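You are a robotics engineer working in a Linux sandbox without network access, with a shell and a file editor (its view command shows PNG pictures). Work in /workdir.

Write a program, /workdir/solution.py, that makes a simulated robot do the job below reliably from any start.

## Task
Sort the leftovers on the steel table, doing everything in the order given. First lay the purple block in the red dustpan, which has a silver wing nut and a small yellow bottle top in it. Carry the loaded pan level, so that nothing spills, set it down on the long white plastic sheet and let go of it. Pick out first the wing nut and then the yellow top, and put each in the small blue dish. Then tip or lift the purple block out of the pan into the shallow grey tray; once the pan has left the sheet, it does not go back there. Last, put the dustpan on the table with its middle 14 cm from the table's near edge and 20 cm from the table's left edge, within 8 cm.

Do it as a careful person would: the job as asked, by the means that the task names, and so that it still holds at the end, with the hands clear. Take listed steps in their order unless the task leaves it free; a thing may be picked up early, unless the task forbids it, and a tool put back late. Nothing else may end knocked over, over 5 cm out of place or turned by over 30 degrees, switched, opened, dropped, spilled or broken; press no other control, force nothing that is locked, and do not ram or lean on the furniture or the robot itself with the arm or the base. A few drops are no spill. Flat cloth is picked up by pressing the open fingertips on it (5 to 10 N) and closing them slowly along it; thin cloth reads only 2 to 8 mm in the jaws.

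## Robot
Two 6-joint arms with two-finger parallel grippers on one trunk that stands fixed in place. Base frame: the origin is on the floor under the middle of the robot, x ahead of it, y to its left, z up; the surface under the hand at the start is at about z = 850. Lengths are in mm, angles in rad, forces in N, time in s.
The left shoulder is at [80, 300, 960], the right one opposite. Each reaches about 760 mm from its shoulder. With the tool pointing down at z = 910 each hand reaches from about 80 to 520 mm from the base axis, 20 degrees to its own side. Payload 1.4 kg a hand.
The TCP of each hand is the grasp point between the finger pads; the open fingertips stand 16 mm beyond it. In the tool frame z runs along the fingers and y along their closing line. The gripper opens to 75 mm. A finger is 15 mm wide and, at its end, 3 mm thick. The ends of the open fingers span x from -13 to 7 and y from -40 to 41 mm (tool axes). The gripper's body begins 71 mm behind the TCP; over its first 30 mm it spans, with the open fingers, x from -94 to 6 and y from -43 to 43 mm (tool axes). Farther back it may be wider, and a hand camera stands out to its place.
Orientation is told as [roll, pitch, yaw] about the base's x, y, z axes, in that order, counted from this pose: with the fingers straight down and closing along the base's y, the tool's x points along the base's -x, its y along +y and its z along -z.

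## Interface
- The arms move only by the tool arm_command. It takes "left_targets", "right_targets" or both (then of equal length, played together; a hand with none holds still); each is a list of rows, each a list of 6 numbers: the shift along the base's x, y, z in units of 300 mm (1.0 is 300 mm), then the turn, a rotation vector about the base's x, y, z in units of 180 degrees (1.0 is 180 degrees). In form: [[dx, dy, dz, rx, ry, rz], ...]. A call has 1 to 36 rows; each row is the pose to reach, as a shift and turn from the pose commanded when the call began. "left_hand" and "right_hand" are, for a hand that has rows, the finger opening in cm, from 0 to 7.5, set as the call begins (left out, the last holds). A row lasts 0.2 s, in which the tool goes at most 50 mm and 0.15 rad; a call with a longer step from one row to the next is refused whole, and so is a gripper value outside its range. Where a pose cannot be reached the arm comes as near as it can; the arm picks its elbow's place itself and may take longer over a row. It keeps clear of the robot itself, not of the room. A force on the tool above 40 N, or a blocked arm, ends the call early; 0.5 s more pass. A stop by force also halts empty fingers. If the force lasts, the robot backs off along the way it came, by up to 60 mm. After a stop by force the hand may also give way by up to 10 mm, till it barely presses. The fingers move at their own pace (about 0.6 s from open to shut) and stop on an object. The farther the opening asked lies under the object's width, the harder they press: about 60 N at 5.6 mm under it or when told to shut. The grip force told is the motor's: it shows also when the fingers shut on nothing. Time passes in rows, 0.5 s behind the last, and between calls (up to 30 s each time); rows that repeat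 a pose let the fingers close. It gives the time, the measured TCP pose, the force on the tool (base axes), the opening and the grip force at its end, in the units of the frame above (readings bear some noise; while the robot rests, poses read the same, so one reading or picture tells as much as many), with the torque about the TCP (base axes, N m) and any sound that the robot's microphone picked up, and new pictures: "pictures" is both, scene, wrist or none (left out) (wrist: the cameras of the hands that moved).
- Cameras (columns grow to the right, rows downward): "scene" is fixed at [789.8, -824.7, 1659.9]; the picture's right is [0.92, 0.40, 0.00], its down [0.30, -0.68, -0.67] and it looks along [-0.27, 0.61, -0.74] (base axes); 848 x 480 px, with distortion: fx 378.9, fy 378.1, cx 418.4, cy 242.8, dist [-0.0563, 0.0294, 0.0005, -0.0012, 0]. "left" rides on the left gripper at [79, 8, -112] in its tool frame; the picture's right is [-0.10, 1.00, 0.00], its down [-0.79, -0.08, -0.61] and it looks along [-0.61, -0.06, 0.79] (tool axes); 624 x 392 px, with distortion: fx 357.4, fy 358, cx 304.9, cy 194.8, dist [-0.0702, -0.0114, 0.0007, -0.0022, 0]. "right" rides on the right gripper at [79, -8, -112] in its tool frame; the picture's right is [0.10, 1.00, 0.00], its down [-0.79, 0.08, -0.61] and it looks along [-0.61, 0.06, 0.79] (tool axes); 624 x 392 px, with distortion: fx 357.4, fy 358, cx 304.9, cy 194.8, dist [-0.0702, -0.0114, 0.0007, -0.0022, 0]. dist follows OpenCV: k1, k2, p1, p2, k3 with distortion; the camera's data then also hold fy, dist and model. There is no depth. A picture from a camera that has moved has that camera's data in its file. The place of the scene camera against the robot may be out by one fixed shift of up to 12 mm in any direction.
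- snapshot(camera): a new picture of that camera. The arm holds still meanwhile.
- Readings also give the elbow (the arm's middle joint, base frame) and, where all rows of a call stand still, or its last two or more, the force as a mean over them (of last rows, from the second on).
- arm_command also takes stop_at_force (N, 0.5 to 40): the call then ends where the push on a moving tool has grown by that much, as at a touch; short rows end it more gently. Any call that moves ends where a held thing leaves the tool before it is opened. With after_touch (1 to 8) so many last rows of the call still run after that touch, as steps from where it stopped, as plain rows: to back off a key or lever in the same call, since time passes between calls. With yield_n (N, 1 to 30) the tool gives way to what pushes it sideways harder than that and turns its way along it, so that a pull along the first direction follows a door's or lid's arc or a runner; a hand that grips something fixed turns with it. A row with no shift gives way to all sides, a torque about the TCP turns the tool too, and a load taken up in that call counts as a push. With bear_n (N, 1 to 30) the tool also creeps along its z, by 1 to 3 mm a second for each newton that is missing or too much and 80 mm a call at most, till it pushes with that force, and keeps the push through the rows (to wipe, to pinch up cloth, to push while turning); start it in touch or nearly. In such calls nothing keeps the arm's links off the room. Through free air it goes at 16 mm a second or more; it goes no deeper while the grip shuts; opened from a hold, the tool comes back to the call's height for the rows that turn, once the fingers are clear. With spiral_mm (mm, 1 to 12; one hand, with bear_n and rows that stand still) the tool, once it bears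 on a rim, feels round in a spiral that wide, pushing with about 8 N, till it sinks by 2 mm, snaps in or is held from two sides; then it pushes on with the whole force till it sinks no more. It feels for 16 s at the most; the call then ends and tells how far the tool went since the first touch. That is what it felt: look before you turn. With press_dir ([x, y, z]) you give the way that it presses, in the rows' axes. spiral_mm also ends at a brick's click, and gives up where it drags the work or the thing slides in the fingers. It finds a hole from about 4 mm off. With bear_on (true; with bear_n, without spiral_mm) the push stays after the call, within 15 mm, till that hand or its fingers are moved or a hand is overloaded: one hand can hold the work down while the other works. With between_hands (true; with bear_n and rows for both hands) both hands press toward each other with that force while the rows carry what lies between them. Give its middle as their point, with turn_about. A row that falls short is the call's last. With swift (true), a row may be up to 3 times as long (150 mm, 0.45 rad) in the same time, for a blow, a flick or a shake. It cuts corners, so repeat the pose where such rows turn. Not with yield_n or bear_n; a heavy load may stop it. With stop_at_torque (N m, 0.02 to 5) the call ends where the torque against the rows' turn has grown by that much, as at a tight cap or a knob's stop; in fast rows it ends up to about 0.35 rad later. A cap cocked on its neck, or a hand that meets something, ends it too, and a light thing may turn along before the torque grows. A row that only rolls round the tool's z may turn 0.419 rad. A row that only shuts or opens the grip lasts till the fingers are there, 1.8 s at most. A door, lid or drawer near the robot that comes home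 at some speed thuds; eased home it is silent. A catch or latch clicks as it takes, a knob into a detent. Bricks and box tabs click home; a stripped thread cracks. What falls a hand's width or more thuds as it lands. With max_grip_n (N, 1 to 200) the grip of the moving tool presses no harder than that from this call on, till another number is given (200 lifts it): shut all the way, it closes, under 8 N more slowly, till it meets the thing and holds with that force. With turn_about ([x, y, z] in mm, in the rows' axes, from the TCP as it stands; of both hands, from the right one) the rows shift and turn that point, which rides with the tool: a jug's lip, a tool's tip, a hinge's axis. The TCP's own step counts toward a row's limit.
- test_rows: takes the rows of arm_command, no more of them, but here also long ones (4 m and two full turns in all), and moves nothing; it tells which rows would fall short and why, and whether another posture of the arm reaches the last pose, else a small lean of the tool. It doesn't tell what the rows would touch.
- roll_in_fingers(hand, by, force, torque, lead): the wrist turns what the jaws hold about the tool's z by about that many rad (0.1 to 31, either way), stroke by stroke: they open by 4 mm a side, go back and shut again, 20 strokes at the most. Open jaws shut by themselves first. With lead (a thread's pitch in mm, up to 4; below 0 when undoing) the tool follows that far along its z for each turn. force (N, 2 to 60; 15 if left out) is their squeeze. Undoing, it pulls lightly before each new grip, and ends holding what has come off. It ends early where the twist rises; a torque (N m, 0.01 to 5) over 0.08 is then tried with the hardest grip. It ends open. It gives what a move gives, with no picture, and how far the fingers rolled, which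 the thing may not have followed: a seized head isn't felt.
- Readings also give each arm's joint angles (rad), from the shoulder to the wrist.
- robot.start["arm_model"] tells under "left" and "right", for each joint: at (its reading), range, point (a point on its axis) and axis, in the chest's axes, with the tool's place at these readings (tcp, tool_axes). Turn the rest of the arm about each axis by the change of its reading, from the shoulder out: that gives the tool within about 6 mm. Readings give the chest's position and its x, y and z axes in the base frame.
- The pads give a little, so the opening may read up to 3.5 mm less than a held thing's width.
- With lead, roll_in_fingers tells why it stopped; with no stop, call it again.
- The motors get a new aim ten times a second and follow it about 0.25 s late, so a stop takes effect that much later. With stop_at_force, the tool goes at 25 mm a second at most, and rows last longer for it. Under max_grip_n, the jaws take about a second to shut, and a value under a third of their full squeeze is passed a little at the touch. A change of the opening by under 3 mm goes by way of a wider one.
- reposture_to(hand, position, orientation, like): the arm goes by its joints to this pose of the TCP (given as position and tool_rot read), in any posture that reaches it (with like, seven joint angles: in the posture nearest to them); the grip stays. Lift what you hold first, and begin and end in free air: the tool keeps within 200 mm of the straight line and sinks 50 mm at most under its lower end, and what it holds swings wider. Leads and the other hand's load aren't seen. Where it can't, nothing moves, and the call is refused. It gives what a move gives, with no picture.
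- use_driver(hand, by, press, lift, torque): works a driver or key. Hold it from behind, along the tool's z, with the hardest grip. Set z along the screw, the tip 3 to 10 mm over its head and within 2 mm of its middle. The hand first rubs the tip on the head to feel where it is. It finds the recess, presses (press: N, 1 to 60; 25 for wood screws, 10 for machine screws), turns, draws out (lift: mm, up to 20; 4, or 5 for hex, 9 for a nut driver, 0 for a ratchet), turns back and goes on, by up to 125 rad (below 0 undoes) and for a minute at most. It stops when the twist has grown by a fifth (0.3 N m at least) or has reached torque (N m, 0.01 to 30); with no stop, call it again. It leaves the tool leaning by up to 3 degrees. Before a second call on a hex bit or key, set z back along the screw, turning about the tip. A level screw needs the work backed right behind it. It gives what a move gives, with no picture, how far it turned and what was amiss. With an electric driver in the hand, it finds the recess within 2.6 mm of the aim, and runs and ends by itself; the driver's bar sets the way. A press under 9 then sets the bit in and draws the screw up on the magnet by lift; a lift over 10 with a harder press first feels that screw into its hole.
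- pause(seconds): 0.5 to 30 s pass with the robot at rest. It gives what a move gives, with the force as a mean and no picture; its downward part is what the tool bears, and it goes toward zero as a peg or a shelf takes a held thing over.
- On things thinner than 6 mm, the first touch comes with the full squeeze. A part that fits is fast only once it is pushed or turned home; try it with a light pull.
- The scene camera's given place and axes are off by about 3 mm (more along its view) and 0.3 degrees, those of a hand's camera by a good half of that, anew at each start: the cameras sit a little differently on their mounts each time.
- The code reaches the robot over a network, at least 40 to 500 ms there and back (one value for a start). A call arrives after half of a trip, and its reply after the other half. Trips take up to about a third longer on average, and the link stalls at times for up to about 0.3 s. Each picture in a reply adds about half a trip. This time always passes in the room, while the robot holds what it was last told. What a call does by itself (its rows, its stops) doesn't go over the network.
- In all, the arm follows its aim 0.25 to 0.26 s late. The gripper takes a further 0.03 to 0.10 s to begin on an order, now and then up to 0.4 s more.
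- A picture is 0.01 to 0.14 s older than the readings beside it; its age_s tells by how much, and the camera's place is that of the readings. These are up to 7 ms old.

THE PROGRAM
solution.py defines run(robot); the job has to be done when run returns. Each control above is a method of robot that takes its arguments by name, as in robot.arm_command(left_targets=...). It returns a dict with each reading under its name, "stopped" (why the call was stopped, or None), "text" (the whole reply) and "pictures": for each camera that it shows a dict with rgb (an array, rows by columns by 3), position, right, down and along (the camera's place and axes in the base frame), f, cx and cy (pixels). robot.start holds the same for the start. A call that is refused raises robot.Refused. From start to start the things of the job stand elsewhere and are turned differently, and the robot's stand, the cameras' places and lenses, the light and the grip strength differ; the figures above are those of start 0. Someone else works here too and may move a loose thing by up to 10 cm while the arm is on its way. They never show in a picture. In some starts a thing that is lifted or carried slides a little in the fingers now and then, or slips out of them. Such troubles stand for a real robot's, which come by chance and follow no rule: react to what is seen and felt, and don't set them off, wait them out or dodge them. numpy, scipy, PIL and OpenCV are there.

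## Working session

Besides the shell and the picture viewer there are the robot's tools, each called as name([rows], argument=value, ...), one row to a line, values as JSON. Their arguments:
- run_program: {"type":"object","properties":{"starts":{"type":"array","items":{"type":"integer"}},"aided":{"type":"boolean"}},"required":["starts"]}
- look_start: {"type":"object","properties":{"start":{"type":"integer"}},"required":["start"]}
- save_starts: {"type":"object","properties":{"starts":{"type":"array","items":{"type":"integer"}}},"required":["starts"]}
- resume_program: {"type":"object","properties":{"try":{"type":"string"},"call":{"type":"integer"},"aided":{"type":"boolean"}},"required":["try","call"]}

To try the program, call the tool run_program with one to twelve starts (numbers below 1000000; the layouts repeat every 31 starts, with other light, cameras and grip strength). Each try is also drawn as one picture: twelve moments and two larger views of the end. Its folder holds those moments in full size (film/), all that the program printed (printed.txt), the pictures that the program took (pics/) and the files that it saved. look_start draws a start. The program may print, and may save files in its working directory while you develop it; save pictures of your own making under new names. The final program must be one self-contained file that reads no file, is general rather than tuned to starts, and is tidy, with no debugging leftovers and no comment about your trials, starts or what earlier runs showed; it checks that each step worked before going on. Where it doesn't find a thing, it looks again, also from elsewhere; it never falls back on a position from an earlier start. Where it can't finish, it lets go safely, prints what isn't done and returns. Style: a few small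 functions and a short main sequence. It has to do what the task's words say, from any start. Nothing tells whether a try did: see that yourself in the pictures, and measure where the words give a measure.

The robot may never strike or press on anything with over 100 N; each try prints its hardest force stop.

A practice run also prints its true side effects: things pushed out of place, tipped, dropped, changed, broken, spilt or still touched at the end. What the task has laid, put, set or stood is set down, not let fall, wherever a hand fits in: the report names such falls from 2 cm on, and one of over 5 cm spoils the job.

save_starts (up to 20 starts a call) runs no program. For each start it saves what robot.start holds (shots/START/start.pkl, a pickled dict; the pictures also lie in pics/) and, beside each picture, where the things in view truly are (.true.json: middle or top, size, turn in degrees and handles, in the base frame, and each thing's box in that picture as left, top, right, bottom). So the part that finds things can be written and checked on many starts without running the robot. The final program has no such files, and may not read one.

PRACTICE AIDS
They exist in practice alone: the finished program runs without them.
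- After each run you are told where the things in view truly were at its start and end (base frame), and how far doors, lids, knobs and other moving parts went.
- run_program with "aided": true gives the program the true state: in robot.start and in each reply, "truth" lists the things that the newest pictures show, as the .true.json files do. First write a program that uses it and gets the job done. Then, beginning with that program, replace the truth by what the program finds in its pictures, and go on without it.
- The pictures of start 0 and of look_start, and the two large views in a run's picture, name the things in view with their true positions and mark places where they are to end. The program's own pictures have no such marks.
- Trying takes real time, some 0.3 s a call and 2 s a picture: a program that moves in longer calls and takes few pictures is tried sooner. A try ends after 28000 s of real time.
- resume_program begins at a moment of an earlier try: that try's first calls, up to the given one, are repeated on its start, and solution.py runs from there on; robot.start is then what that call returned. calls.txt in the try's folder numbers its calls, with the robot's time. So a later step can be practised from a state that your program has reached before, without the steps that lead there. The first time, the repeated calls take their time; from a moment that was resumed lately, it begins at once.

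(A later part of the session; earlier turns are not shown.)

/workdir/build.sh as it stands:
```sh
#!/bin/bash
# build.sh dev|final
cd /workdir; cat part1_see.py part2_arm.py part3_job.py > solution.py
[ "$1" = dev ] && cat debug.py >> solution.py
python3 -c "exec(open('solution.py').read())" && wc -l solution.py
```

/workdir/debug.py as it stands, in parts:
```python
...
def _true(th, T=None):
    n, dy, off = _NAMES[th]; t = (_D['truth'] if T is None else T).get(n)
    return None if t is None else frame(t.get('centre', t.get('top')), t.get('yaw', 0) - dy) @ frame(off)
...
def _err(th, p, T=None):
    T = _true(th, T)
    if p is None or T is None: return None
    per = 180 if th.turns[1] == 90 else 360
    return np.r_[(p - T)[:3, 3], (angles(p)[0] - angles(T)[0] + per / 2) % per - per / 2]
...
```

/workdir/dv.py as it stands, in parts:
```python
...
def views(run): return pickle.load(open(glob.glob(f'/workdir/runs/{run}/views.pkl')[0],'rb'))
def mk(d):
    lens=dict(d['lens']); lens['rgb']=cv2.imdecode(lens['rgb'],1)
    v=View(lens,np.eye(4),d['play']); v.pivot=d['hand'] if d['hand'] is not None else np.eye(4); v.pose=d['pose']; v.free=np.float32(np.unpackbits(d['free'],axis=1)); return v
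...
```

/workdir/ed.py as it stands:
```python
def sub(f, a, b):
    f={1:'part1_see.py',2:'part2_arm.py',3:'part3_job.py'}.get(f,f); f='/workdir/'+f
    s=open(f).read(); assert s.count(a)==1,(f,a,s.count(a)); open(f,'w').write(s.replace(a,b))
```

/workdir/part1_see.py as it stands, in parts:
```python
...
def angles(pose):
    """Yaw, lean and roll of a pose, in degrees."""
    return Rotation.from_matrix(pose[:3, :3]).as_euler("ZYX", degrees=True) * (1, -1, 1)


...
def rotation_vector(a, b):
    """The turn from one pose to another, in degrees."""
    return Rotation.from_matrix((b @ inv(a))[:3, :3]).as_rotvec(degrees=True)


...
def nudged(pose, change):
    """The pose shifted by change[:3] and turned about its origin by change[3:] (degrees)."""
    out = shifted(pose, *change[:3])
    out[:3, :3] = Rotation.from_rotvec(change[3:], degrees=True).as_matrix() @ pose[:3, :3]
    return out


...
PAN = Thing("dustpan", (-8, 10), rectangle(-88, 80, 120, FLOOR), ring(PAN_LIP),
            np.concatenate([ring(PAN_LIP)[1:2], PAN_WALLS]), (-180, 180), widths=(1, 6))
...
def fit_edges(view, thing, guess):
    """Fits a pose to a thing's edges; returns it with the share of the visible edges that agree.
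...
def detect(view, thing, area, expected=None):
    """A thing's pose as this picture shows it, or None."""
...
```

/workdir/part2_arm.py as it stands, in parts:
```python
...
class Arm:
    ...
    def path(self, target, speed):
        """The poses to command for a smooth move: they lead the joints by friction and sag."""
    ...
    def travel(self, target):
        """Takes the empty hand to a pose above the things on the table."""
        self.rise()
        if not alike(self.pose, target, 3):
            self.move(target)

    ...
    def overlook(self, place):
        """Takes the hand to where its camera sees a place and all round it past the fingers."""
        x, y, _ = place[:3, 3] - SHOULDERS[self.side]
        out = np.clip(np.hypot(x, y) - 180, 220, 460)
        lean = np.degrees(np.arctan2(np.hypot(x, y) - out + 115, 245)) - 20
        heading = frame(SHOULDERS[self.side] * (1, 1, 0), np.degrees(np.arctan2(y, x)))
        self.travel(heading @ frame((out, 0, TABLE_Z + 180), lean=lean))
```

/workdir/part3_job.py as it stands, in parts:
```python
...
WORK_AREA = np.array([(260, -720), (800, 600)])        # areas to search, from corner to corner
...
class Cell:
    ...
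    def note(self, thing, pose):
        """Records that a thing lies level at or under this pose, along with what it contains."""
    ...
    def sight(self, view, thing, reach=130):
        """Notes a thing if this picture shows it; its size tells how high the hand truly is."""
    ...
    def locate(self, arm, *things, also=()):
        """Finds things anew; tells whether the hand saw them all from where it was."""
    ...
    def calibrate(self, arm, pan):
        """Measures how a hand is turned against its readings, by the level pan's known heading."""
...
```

```bash
cd /workdir && cat debug.py && cat show.sh && ./show.sh 021_start214 | head -40
```

```text
# ======== development only
import pickle as _pk, traceback as _tb, time as _time
np.set_printoptions(precision=1, suppress=True, linewidth=200)
_NAMES = {PAN:('dustpan',180,(-38,0,-32)),SHEET:('white acrylic offcut',90,(0,-15,-1)),DISH:('dish for end caps',0,(0,0,-4)),TRAY:('tray for cut strokes',0,(0,0,-3)),BLOCK:('purple acrylic block',0,(0,0,-6)),NUT:('wing nut',0,(0,0,-9)),TOP:('yellow bottle top',0,(0,0,-5)),CORNER:('bare back strip of the steel table',90,(-145,970,0))}
_D = dict(truth={}, views=[], out=None, n=0, last={})
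def _say(*a): print(*a, file=_D['out'], flush=True)
def _true(th, T=None):
    n, dy, off = _NAMES[th]; t = (_D['truth'] if T is None else T).get(n)
    return None if t is None else frame(t.get('centre', t.get('top')), t.get('yaw', 0) - dy) @ frame(off)
def _fmt(p): return 'None' if p is None else f"{p[:3,3].round().astype(int)}{angles(p).round().astype(int)}"
def _err(th, p, T=None):
    T = _true(th, T)
    if p is None or T is None: return None
    per = 180 if th.turns[1] == 90 else 360
    return np.r_[(p - T)[:3, 3], (angles(p)[0] - angles(T)[0] + per / 2) % per - per / 2]
class _Robot:
    def __init__(s, r): s.r = r; s.start = r.start; s.Refused = r.Refused; s.note(r.start)
    def note(s, r):
        for t in r.get('truth') or []:
            _D['truth'][t['name']] = t
            if t['name'] == 'silicone end cap' and t.get('tilt', 0) > 20 and not _D.get('cap'): _D['cap'] = 1; _say('        CAP TILTED', t)
            if t['name'] in [v[0] for v in _NAMES.values()]:
                now = np.r_[t.get('centre', t.get('top')), t.get('yaw', 0) % 360, t.get('tilt', 0)]; old = _D['last'].setdefault(t['name'], now)
                if np.abs(now - old).max() > 1.5 and not (_D.get('pan') and t['name'] != 'dustpan'): _say('        TRUE', t['name'][:9], now.astype(int), t.get('foot_top_z', [0])[0]); _D['last'][t['name']] = now
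        return r
    def snapshot(s, **k): _D['n'] += 1; return s.note(s.r.snapshot(**k))
    def arm_command(s, **k):
        _D['n'] += 1; r = s.note(s.r.arm_command(**k))
        if r['stopped']: _say('    STOPPED', r['stopped'])
        return r
def _wrap(owner, name, before=None, after=None):
    f = owner[name] if isinstance(owner, dict) else getattr(owner, name)
    def g(*a, **k):
        if before: before(*a, **k)
        r = f(*a, **k)
        if after: after(r, *a, **k)
        return r
    owner.__setitem__(name, g) if isinstance(owner, dict) else setattr(owner, name, g)
def _view(v, cell, arm=None, **k):
    v.i = len(_D['views']); v.cam = arm.side if arm else 'scene'
    lens = dict(v.lens); lens['rgb'] = cv2.imencode('.png', np.asarray(lens['rgb']))[1]
    _D['views'].append(dict(cam=v.cam, lens=lens, pose=v.pose.copy(), play=v.play, free=np.packbits(v.free > 0, axis=1), truth=dict(_D['truth']), det=[], call=_D['n'], places={t.name: p for t, p in cell.places.items()}, hand=arm and arm.pose))
def _det(p, view, thing, *a):
    _D['views'][view.i]['det'].append((thing.name, a, p)); _D['views'][view.i].setdefault('poses', []).append(view.pose.copy())
    _say(f'    see v{view.i} {view.cam[0]} {thing.name[-7:]}', _fmt(p), 'err', _err(thing, p), *_D.pop('q', []))
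_run = run
def run(robot):
    _D['out'] = open('dev.txt', 'w'); G = globals(); t0 = _time.time()
    _wrap(Cell, 'view', after=_view); _wrap(G, 'detect', after=_det)
    _wrap(G, 'match_outline', after=lambda r, *a: _D.setdefault('q', []).append(f'm{r[1]:.2f}'))
    _wrap(G, 'fit_edges', after=lambda r, v, th, p: _D.setdefault('q', []).append(f'f{r[1]:.2f}') if v.play[0] > 10 else _say(f'    held v{v.i}', _fmt(p), '->', _fmt(r[0]), round(r[1], 2)))
    _wrap(Arm, 'move', after=lambda r, s, T, *a, **k: _say(f"  #{_D['n']} {s.side[0]} move", _fmt(T), 'err', (s.pose - T)[:3, 3], (angles(s.pose) - angles(T)).round().astype(int), 'gap', s.gap, 'h', round(s.height_error)))
    _wrap(Arm, 'grip', after=lambda r, s, g, *a: _say(f"  #{_D['n']} {s.side[0]} grip", round(g), '->', s.gap, s.read('grasp_force')))
    _wrap(Cell, 'calibrate', after=lambda r, c, arm, *a: _say('CALIB', arm.side, np.degrees(arm.joint_error), c.scene_shift))
    for n in ('survey', 'transfer', 'move_pan', 'pick', 'deliver', 'carry_level', 'release'):
        _wrap(G, n, before=lambda *a, n=n: _say(n.upper(), *[x.name for x in a if isinstance(x, Thing)]))
    _wrap(G, 'carry_level', before=lambda *a: _D.update(pan=1), after=lambda *a: _D.update(pan=0))
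    def _rel(r, c, arm, cont):
        a, b = _true(arm.holding), _true(cont)
        if b is not None and b[:2, 0] @ c.places[cont][:2, 0] < 0: b = b @ frame(yaw=180)
        if a is not None and b is not None: _say('REL', arm.holding.name[-5:], (inv(b) @ a)[:3, 3].round().astype(int), 'believed', (inv(c.places[cont]) @ arm.pose @ arm.held)[:3, 3].round().astype(int))
    _wrap(G, 'deliver', after=_rel)
    if 'DROP' in G:
        def _drop(cell, arm):
            if DROP and arm.holding is DROP[0][0] and tip_level(arm.pose) > 880:
                _, x, y = DROP.pop(0); p = at_height(frame(apply(cell.places[PAN], (x, y, 0)), *angles(arm.pose)), CARRY_HEIGHT)
                for q in route(cell.places[PAN], arm.pose, p)[1:]: arm.move(q)
                _say('DROP', x, y); arm.grip(arm.gap + 12); arm.grip(0)
        _wrap(G, 'check_hold', before=_drop)
    try: _run(_Robot(robot))
    except Exception: _say(_tb.format_exc()); print(_tb.format_exc()[-600:])
    _say('END real', round(_time.time() - t0), 'cpu', round(_time.process_time())); _pk.dump(_D['views'], open('views.pkl', 'wb'))
#!/bin/bash
# show.sh RUN [from] [to] : compact dev log
sed -E 's/\[ +/[/g; s/ +\]/]/g; s/\. / /g; s/\.\]/]/g; s/ +/ /g; s/^ //' /workdir/runs/$1*/dev.txt | sed -n "${2:-1},${3:-\$}p"
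SURVEY
#1 l move [306 556 936][0 0 1] err [-0.7 -0.7 -2.5] [0 0 0] gap 75.0 h 0
#2 l move [300 300 1050][0 10 0] err [-0.7 0.2 -0.5] [0 0 0] gap 75.0 h 0
#3 l grip 2 -> 1.5 0.1
#4 r move [398 -302 936][0 0 0] err [-0.2 0.3 -1.7] [0 0 0] gap 75.0 h 0
#5 r move [300 -300 1050][0 10 0] err [-0.3 0.3 -1] [0 0 0] gap 75.0 h 0
#6 r grip 2 -> 2.8 0.0
see v0 s dustpan [528 116 850][-98 0 0] err [-32.2 -33.8 0 -97.5] m0.60 f0.38 f0.62
#8 r move [393 -3 1030][42 30 0] err [0.1 -0.5 -1.6] [0 0 0] gap 2.8 h 0
see v1 r dustpan [564 154 846][3 1 -2] err [3.8 4 -4.1 2.7] f0.46 m0.91 f0.96 f0.24
CALIB right [0 0 0 0 0 0] [0 0 0]
#10 r move [300 -300 1050][0 10 0] err [-0.2 0.9 -0.6] [0 0 0] gap 2.8 h 0
#11 l move [360 182 1030][-21 30 0] err [-1.1 -0.1 -1.7] [0 -1 0] gap 1.5 h 0
see v2 l dustpan [550 146 827][-1 -4 0] err [-9.6 -3.9 -22.9 -1.1] f0.52 m0.74 f0.98 f0.09
CALIB left [0 0 0 0 0 0] [0 0 0]
see v3 l dustpan [551 146 827][-1 -4 0] err [-9.4 -3.9 -23 -1.1] f0.54 m0.74 f0.99 f0.00
see v4 l ing nut [538 91 854][87 0 0] err [-22.2 1.2 0 -3]
see v4 l low top [540 207 854][0 0 0] err [-19.6 -3.1 0 -90]
#15 l move [230 410 1035][0 10 0] err [-0.7 -1.5 -1.9] [0 0 0] gap 1.5 h 13
see v5 l e block None err None m0.15
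see v5 l corner None err None m0.51
see v6 s e block [587 368 850][-38 0 0] err [21 17.3 0 -0.1] m1.07 f0.93 f0.35
#18 l move [300 300 1050][0 10 0] err [-0.7 0.1 -1.5] [0 0 0] gap 1.5 h 13
see v7 l corner [345 455 850][-2 0 0] err [-5.4 -14.9 0 -1.8] m0.95
see v8 r ue dish [388 -279 844][-63 0 -1] err [-3.7 -6.3 -6.3 2.4] m0.78 f1.00 f0.49
see v8 r ey tray None err None m0.45
see v8 r e sheet [536 -102 850][3 0 0] err [-14.4 -2 0 2.9] m0.69
see v9 s ey tray [593 -369 850][0 0 0] err [22.6 11 0 0.1] m0.91
TRANSFER purple block dustpan
PICK purple block dustpan
#22 l grip 68 -> 67.8 0.1
#23 l move [551 396 937][-38 25 0] err [-0.4 -0.4 1.5] [0 0 0] gap 67.8 h 13
see v10 l e block [566 344 860][-39 0 -3] err [0.2 -7 10.1 -0.6] f0.00 m0.95 f0.99 f0.38
#25 l move [551 396 937][-38 25 0] err [-0.1 0.3 -0.1] [0 0 0] gap 67.8 h 3
#26 l move [535 369 937][-39 20 0] err [-1.9 0.4 -3.8] [0 -1 -1] gap 67.8 h 3
see v11 l e block [565 342 848][-39 -1 -2] err [-0.9 -9 -1.8 -0.7] f1.00
#28 l move [562 345 891][-39 20 0] err [2.4 0.6 4.5] [0 1 1] gap 67.8 h 5
#29 l move [562 345 891][-39 20 0] err [-1 -1.1 -2.1] [0 0 0] gap 67.8 h 5
TRUE purple ac [570 355 856 322 0] 850.0
#30 l move [562 345 860][-39 20 0] err [2 3.6 10.2] [0 0 1] gap 67.8 h 5
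```

```bash
cd /workdir && ./show.sh 022_start221 | cut -c1-200 | grep -n -i -B6 -A6 "stop" | head -60
```

```text
237-TRUE dustpan [576 -55 897 176 3] 856.0
238-#138 l move [514 62 903][-3 45 0] err [-4 3.5 -7] [-1 -1 2] gap 2.8 h -10
239-TRUE dustpan [580 -57 906 176 2] 869.0
240-#139 l move [514 62 903][-3 45 0] err [-1.3 0.4 -1] [-1 0 1] gap 2.8 h -10
241-held v42 [536 -60 880][-3 0 1] -> [537 -61 879][-4 -1 1] 0.91
242-TRUE dustpan [582 -56 885 177 0] 853.0
243:STOPPED stopped in row 7 (left hand): the held thing left the tool; the commanded pose is now the measured one
244-#141 l move [499 145 903][-2 45 0] err [17.1 -49.6 20.3] [3 3 -4] gap 0.0 h -10
245-RELEASE
246-#142 l grip 20 -> 20.1 0.1
247-#143 l move [516 95 936][1 48 -5] err [0.3 -0.3 -3.5] [0 -1 0] gap 20.1 h -10
248-#144 l move [395 72 1030][-34 30 0] err [0.1 -0.4 1] [0 0 0] gap 20.1 h -10
249-see v43 l dustpan [543 -61 853][-4 0 -1] err [-0.6 -7.2 -0.3 -0.6] f0.99
```

```bash
cd /workdir && python3 dv.py 021_start214 0 && cat dv.py t_scene.py refit.py
```

```text
"""offline access to logged views"""
import glob,pickle,sys
exec(''.join(open('/workdir/'+f).read() for f in('part1_see.py','part2_arm.py','part3_job.py','debug.py')))
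from lib import save,tile
THINGS={t.name:t for t in _NAMES}
def views(run): return pickle.load(open(glob.glob(f'/workdir/runs/{run}/views.pkl')[0],'rb'))
def mk(d):
    lens=dict(d['lens']); lens['rgb']=cv2.imdecode(lens['rgb'],1)
    v=View(lens,np.eye(4),d['play']); v.pivot=d['hand'] if d['hand'] is not None else np.eye(4); v.pose=d['pose']; v.free=np.float32(np.unpackbits(d['free'],axis=1)); return v
def overlay(v,dets):
    im=v.lens['rgb'].copy(); im[cv2.morphologyEx(v.free,cv2.MORPH_GRADIENT,np.ones((2,2)))>0]=(255,128,0)
    for th,p in dets:
        if p is None: continue
        E=th.edges if th.edges is not None else th.outline if th.outline is not None else ring(th.face*(1,1,.5))
        for u in v.project(apply(p,along(E,3)[0])):
            if abs(u).max()<2000: cv2.circle(im,tuple(np.round(u).astype(int)),0,(0,255,0),-1)
    return im
if __name__=='__main__':
    ims=[]
    for a in sys.argv[1:]:
        if not a.isdigit(): V=views(a); continue
        d=V[int(a)]; im=overlay(mk(d),[(THINGS[n],p) for n,_,p in d['det']]); im=im[:392,:624] if d['cam']!='scene' else im[44:436,112:736].copy()
        cv2.putText(im,a,(5,20),0,.7,(255,255,0),2); ims.append(im)
    save('/tmp/a.png',tile(ims,2 if len(ims)>1 else 1))
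import sys,time
from part1_see import *
from lib import load,pickle,moved,save,tile
np.set_printoptions(precision=1,suppress=True,linewidth=200)
X=pickle.load(open('camerr.pkl','rb'))
def truth(t):
    o={}
    for th,n,dy,off in((PAN,'dustpan',180,(-38,0,-32)),(SHEET,'white acrylic offcut',90,(0,-15,-1)),(DISH,'dish for end caps',0,(0,0,-4)),(TRAY,'tray for cut strokes',0,(0,0,-3)),(BLOCK,'purple acrylic block',0,(0,0,-6)),(NUT,'wing nut',0,(0,0,-9)),(TOP,'yellow bottle top',0,(0,0,-5)),(CORNER,'bare back strip of the steel table',90,(-145,970,0))):
        if n in t: o[th]=frame(t[n].get('centre',t[n].get('top')),t[n]['yaw']-dy)@frame(off)
    return o
def err(th,p,T):
    per=360 if th.turns[1]!=90 else 180
    return np.r_[(p-T)[:3,3],(angles(p)[0]-angles(T)[0]+per/2)%per-per/2]
def hand(d,s): r=np.degrees(d[s+'_tool_rot']); return frame(d[s+'_position'],r[2],-r[1],r[0])
def one(s):
    d,t=load(s); T=truth(t); T[CORNER]=T[PAN]@frame((-210,320,0)); c=d['pictures']['scene']; v=View(c,np.eye(4)); out={}
    cube=np.array(list(product((-1,1),repeat=3)))*38
    for a,y in(('left',300),('right',-300)):
        H=hand(d,a); J=[np.array((80,y,960)),np.array(d[a+'_elbow'])+(0,0,30),apply(H,(44,0,240)),apply(H,(44,0,100))]
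        for p,q in zip(J,J[1:]): v.hide(np.vstack([p+cube,q+cube]),2)
        v.hide(apply(H,np.vstack(fingers(75))),2)
    for th in(PAN,BLOCK,DISH,TRAY,SHEET,CORNER):
        t0=time.time(); p,sc=match_outline(v,th,WORK_AREA,850); q=1
        if th.edges is not None: p,m,q=fit_edges(v,th,p,(20,20,0,0,0,10),v.pose,np.zeros(6))
        out[th.name]=(err(th,p,T[th]),sc,q,time.time()-t0)
    return out
if __name__=='__main__':
    from multiprocessing import Pool
    cv2.setNumThreads(1)
    R=Pool(2).map(one,range(int(sys.argv[1])))
    for n in R[0]:
        E=np.array([r[n][0]-np.r_[np.median([x[0][:3] for x in r.values()],0),0] for r in R]); S=np.array([r[n][1:] for r in R]); bad=(np.linalg.norm(E[:,:2],axis=1)>15)|(abs(E[:,3])>8)
        print(n,'rms',np.sqrt((E[~bad]**2).mean(0)),'score%',np.percentile(S[~bad,0]*100,[0,5,20,50]),'fit%',np.percentile(S[~bad,1]*100,[0,5,20,50]),'t',S[:,2].mean().round(2))
        for s in np.where(bad)[0]: print('    bad',s,E[s],S[s,:2]*100)
"""re-runs detect for the coloured things on logged wrist views; prints share and error statistics"""
from dv import *; from dv import _true,_err
import dv
R={}; f0=dv.fit_edges; S=[]
def fe(*a): r=f0(*a); S.append(r[1]); return r
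dv.fit_edges=fe
for f in sorted(sum((glob.glob(f'/workdir/runs/{p}*/views.pkl') for p in sys.argv[1:]),[])):
  run=f.split('/')[-2]
  for i,d in enumerate(views(run)):
    for (n,a,p),pose in zip(d['det'],d.get('poses',[])):
        th=THINGS[n]
        if th.edges is None: continue
        v=mk(d); v.pose=pose; S.clear(); q=dv.detect(v,th,*a); e=_err(th,q,d['truth'])
        R.setdefault(n+' '+'ws'[d['cam']=='scene'],[]).append((max(S+[0]),e,run,i))
for n,L in sorted(R.items()):
    E=np.array([e for _,e,_,_ in L if e is not None])
    print(n,len(L),'found',len(E),'share',(np.percentile([s for s,e,_,_ in L if e is not None],[5,25,50])*100).round(),'rms',np.sqrt((E**2).mean(0)),'max',np.abs(E).max(0),[(r[9:],i) for _,e,r,i in L if e is not None and (abs(e[3])>8 or norm(e[:2])>25)])
```

View /tmp/a.png

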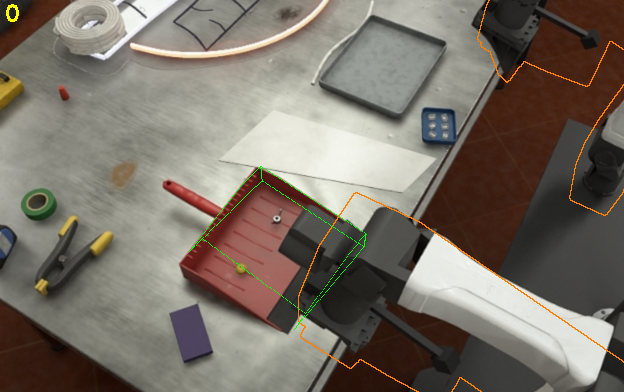

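```bash
cd /workdir && grep -h "see v0 s dustpan" runs/0{18,19,20,21,22}*/dev.txt | sed -E 's/ +/ /g' | awk '{print}' | sed -E 's/.*err//' | sort -t m -k2 | head -14
cat > /tmp/t.py <<'E'
import sys; sys.path.insert(0,'/workdir')
from dv import *; from dv import _true,_err
V=views('021_start214'); d=V[0]; v=mk(d); T=_true(PAN,d['truth'])
for ch in ((0,0,0),(20,10,4),(-25,15,-5),(10,-25,5),(-20,-20,-4)):
    e=nudged(T,(ch[0],ch[1],0,0,0,ch[2])); p,s=fit_edges(v,PAN,e); q=detect(v,PAN,e[:2,3]+[[-130],[130]],e); print(ch,round(s,2),_err(PAN,p,d['truth']),_err(PAN,q,d['truth']))
d=V[7]; import time; t=time.time(); print(_err(PAN,detect(mk(d),PAN,WORK_AREA),d['truth']),time.time()-t)
E
python3 /tmp/t.py; python3 dv.py 021_start214 7 6
```

```text
 [-32.2 -33.8 0. -97.5] m0.60 f0.38 f0.62
 [ 6.7 1.5 0. -0.3] m0.91 f0.85 f0.31
 [0.4 1.6 0. 0.3] m1.06 f0.93 f0.42
 [-6.2 17.3 0. 0.4] m1.11 f0.87 f0.29
 [-5. 7.4 0. 0.5] m1.11 f0.89 f0.27
 [-2.8 10.7 0. 0.2] m1.12 f0.92 f0.28
 [2.5 5.1 0. 0.2] m1.12 f0.96 f0.27
 [-17.6 2.2 0. 0.6] m1.13 f0.73 f0.26
 [-17.5 2.2 0. 0.5] m1.13 f0.74 f0.25
 [-17.6 2.2 0. 0.5] m1.13 f0.74 f0.26
 [-12.2 9.9 0. 0.3] m1.13 f0.93 f0.37
 [-12.5 10.2 0. 0.5] m1.13 f0.93 f0.37
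 [-16.8 3.2 0. 0.3] m1.14 f0.73 f0.23
 [-8.7 7.9 0. 0.1] m1.14 f0.93 f0.33
(0, 0, 0) 0.93 [ 1.3 -4.3  0.   0.2] [ 1.3 -4.3  0.   0.2]
(20, 10, 4) 0.93 [ 1.3 -4.3  0.   0.2] [ 1.3 -4.3  0.   0.2]
(-25, 15, -5) 0.93 [ 1.3 -4.3  0.   0.2] [ 1.3 -4.3  0.   0.2]
(10, -25, 5) 0.93 [ 1.3 -4.3  0.   0.2] [ 1.3 -4.3  0.   0.2]
(-20, -20, -4) 0.93 [ 1.3 -4.3  0.   0.2] [ 1.3 -4.3  0.   0.2]
[ -1.8 -21.6  -8.6   1.5] 2.327192544937134
```

View /tmp/a.png

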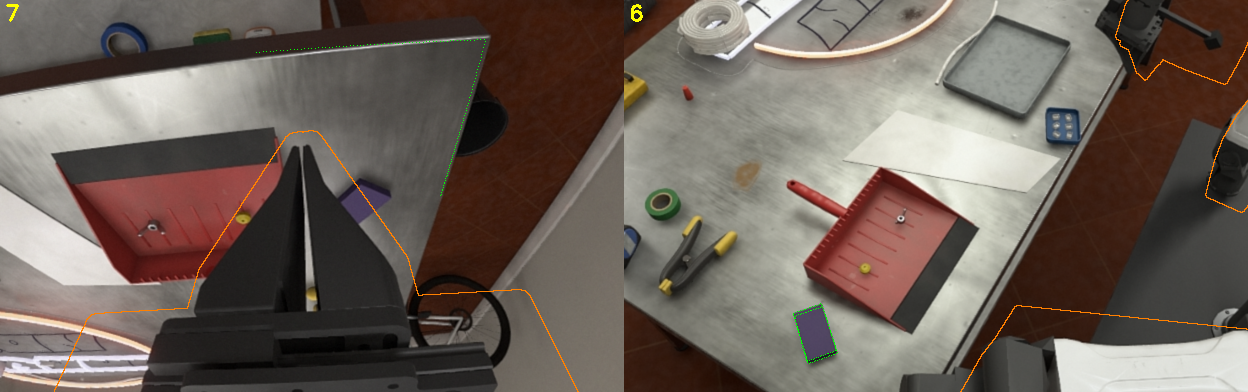

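```bash
cd /workdir && cp -r part1_see.py part2_arm.py part3_job.py /tmp/ && cat > /tmp/e.py <<'E'
import sys; sys.path.insert(0,'/workdir')
from ed import sub
sub(3,'''    def calibrate(self, arm, pan):
        """Measures how a hand is turned against its readings, by the level pan's known heading."""
        arm.overlook(pan)
        view = self.view(arm, play=(30, 30, 5, 4, 4, 10))
        seen = detect(view, PAN, pan[:2, 3] + [[-130], [130]], pan)
        if seen is not None and norm(rotation_vector(seen, pan)) < 12:
            read, true = arm.read_pose, pan @ inv(seen) @ arm.read_pose
''','''    def calibrate(self, arm):
        """Measures how a hand is turned against its readings, by the pan as two cameras see it."""
        scene, pan = self.view(), self.places[PAN]
        arm.overlook(pan)
        view = self.view(arm, play=(30, 30, 5, 4, 4, 10))
        seen = detect(view, PAN, pan[:2, 3] + [[-130], [130]], pan)
        if seen is None:
            return
        self.note(PAN, seen)
        if self.sight(scene, PAN) and norm(rotation_vector(seen, self.places[PAN])) < 12:
            read, true = arm.read_pose, self.places[PAN] @ inv(seen) @ arm.read_pose
''')
sub(3,'''    pan = cell.places[PAN]
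    for arm in cell.arms:
        arm.lookout[0, 3] = pan[0, 3] - 220
    cell.calibrate(cell.right, pan)
    cell.right.travel(cell.right.lookout)
    cell.calibrate(cell.left, pan)
    cell.locate(cell.left, PAN)
''','''    for arm in cell.arms:
        arm.lookout[0, 3] = cell.places[PAN][0, 3] - 220
    cell.calibrate(cell.right)
    cell.right.travel(cell.right.lookout)
    cell.calibrate(cell.left)
    pan = cell.places[PAN]
    cell.locate(cell.left, PAN)
''')
sub(3,'''    slants = product(range(30, 46, 5), [0]) if thing is PAN else product(range(10, 51, 5), (0, -7, 7))
    heading, present = angles(place)[0], angles(arm.pose)[0]
    options = []
    for lean, roll in slants:
''','''    leans, rolls = (range(30, 46, 5), [0]) if thing is PAN else (range(10, 51, 5), (0, -7, 7))
    heading, present = angles(place)[0], angles(arm.pose)[0]
    options = []
    for lean, roll in product(leans, rolls):
''')
E
python3 /tmp/e.py && ./build.sh final && awk 'length>100{print FILENAME": "FNR": "length}' solution.py; python3 -m pyflakes solution.py 2>&1 | head; cat mock.py | head -70
```

```text
1022 solution.py
python3.13: No module named pyflakes
"""offline smoke test of solution.py: ideal arms, perception stubbed by truth. usage: mock.py [n] [trouble prob]"""
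import sys,pickle,os,types,numpy as np
os.makedirs('/tmp/mock',exist_ok=True); os.chdir('/tmp/mock')
L=pickle.load(open('/workdir/layouts.pkl','rb')); ST=pickle.load(open('/workdir/shots/0/start.pkl','rb'))
def one(s,trouble):
    S=types.ModuleType('sol'); sys.modules['sol']=S; exec(compile(open('/workdir/solution.py').read(),'/workdir/solution.py','exec'),S.__dict__)
    rng=np.random.default_rng(s); P=L[s%31]; inv=np.linalg.inv
    T={th:S.level(P[th.name]) for th in (S.PAN,S.DISH,S.TRAY,S.BLOCK)}; pan=T[S.PAN]; pan0=pan.copy()
    T.update({S.SHEET:P[S.SHEET.name] if P[S.SHEET.name] is not None else S.shifted(pan,-10,-250),S.NUT:pan@S.frame((0,-60,4),90),S.TOP:pan@S.frame((0,60,4)),S.CORNER:S.shifted(pan,-210,320)})
    def inside(a,b): return (np.abs((inv(T[b])@T[a])[:2,3])<np.abs(b.face[:,:2]).max(0)).all()
    def detect(view,th,area,expected=None,*a):
        if rng.random()<trouble: return None
        return S.shifted(T[th],*rng.normal(0,.7,3))
    S.detect=detect; S.fit_edges=lambda v,th,g:(g,1.)
    class R:
        class Refused(Exception): pass
        def __init__(r):
            r.start=r.s={k:v for k,v in ST.items() if k!='pictures'}; r.n=0; r.hold={}; r.log=[]
            r.cmd={h:S.Arm(r,h).read_pose for h in('left','right')}
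        def snapshot(r,camera): r.n+=1; p=dict(ST['pictures'][camera]); p['rgb']=p['rgb'][::6,::6]; return dict(r.s,pictures={camera:p})
        def arm_command(r,**k):
            r.n+=1; r.s=dict(r.s,stopped=None); h='left' if 'left_targets' in k else 'right'; rows=np.array(k[h+'_targets']); assert 0<len(rows)<=36
            d=np.diff(np.vstack([np.zeros(6),rows]),axis=0)
            if np.linalg.norm(d[:,:3],axis=1).max()>50/300 or np.linalg.norm(d[:,3:],axis=1).max()>.16/np.pi: raise r.Refused('row too long')
            r.cmd[h]=p=S.nudged(r.cmd[h],np.r_[rows[-1,:3]*300,rows[-1,3:]*180])
            q=S.joints_for(h,p); q0=S.joints_for(h,S.Arm(types.SimpleNamespace(start=r.s),h).read_pose); p=S.chain(h,q-np.clip(q-q0,-S.FRICTION_PLAY,S.FRICTION_PLAY))[1]
            if S.tip_level(p)<854: p=S.at_height(p,4)
            y,l,ro=S.angles(p); r.s[h+'_position']=p[:3,3].copy(); r.s[h+'_tool_rot']=np.radians([ro,-l,y])
            def drop():
                for th,rel in r.hold.pop(h,{}).items(): T[th]=S.level(p@rel); T[th][2,3]=853
            for th,rel in r.hold.get(h,{}).items(): T[th]=p@rel
            if h+'_hand' in k:
                g=k[h+'_hand']*10; assert 0<=g<=75; drop()
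                if g==0:
                    for th,w,pt,tol in((S.NUT,12,0,12),(S.TOP,18,0,12),(S.BLOCK,49,0,35),(S.PAN,2.7,S.PAN_GRIP,20)):
                        if np.linalg.norm((S.apply(T[th],np.zeros(3)+pt)-p[:3,3])[:2])<tol:
                            g=w; r.hold[h]={o:inv(p)@T[o] for o in [th]+[o for o in S.LOOSE if th is S.PAN and inside(o,th)]}; break
                r.s[h+'_finger_gap']=g
            elif h in r.hold and rng.random()<trouble/5: r.log.append('slip'); drop(); r.s[h+'_finger_gap']=0; r.s['stopped']='left'; r.cmd[h]=p
            elif not r.hold and rng.random()<trouble/10:
                th=rng.choice([S.BLOCK,S.NUT,S.TOP,S.PAN,S.DISH,S.TRAY]); d=rng.uniform(-30,30,2); r.log.append('move '+th.name)
                for o in [th]+[o for o in S.LOOSE if th in S.SUPPORTS and inside(o,th)]: T[o]=S.shifted(T[o],*d)
            return r.s
    r=R(); S.run(r)
    ok=inside(S.NUT,S.DISH) and inside(S.TOP,S.DISH) and inside(S.BLOCK,S.TRAY) and S.distance(T[S.PAN],S.shifted(pan0,-70,120))<40
    print(s,'ok' if ok else 'FAIL',r.n,*([] if ok else r.log),end='; ',flush=True)
for s in range(int(sys.argv[1])): one(s,float(sys.argv[2]))
```

```bash
cd /workdir && python3 - <<'E'
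import ast,collections,re
src=open('solution.py').read(); t=ast.parse(src)
names=collections.Counter(re.findall(r'[A-Za-z_]\w*',src))
defs=set()
for n in ast.walk(t):
    if isinstance(n,(ast.FunctionDef,ast.ClassDef)): defs.add(n.name)
    if isinstance(n,ast.Name) and isinstance(n.ctx,ast.Store): defs.add(n.id)
    if isinstance(n,ast.alias): defs.add(n.asname or n.name)
    if isinstance(n,ast.arg): defs.add(n.arg)
print('unused',[d for d in defs if names[d]<2])
E
python3 mock.py 4 0.2; echo; ls runs/022_start221; ls runs | tail -3
```

```text
unused []
0 ok 166; 1 ok 197; 2 ok 162; 3 ok 171; 
calls.txt
dev.txt
film
film.png
pics
printed.txt
solution.py
views.pkl
022_start227
022_start228
022_start229
```

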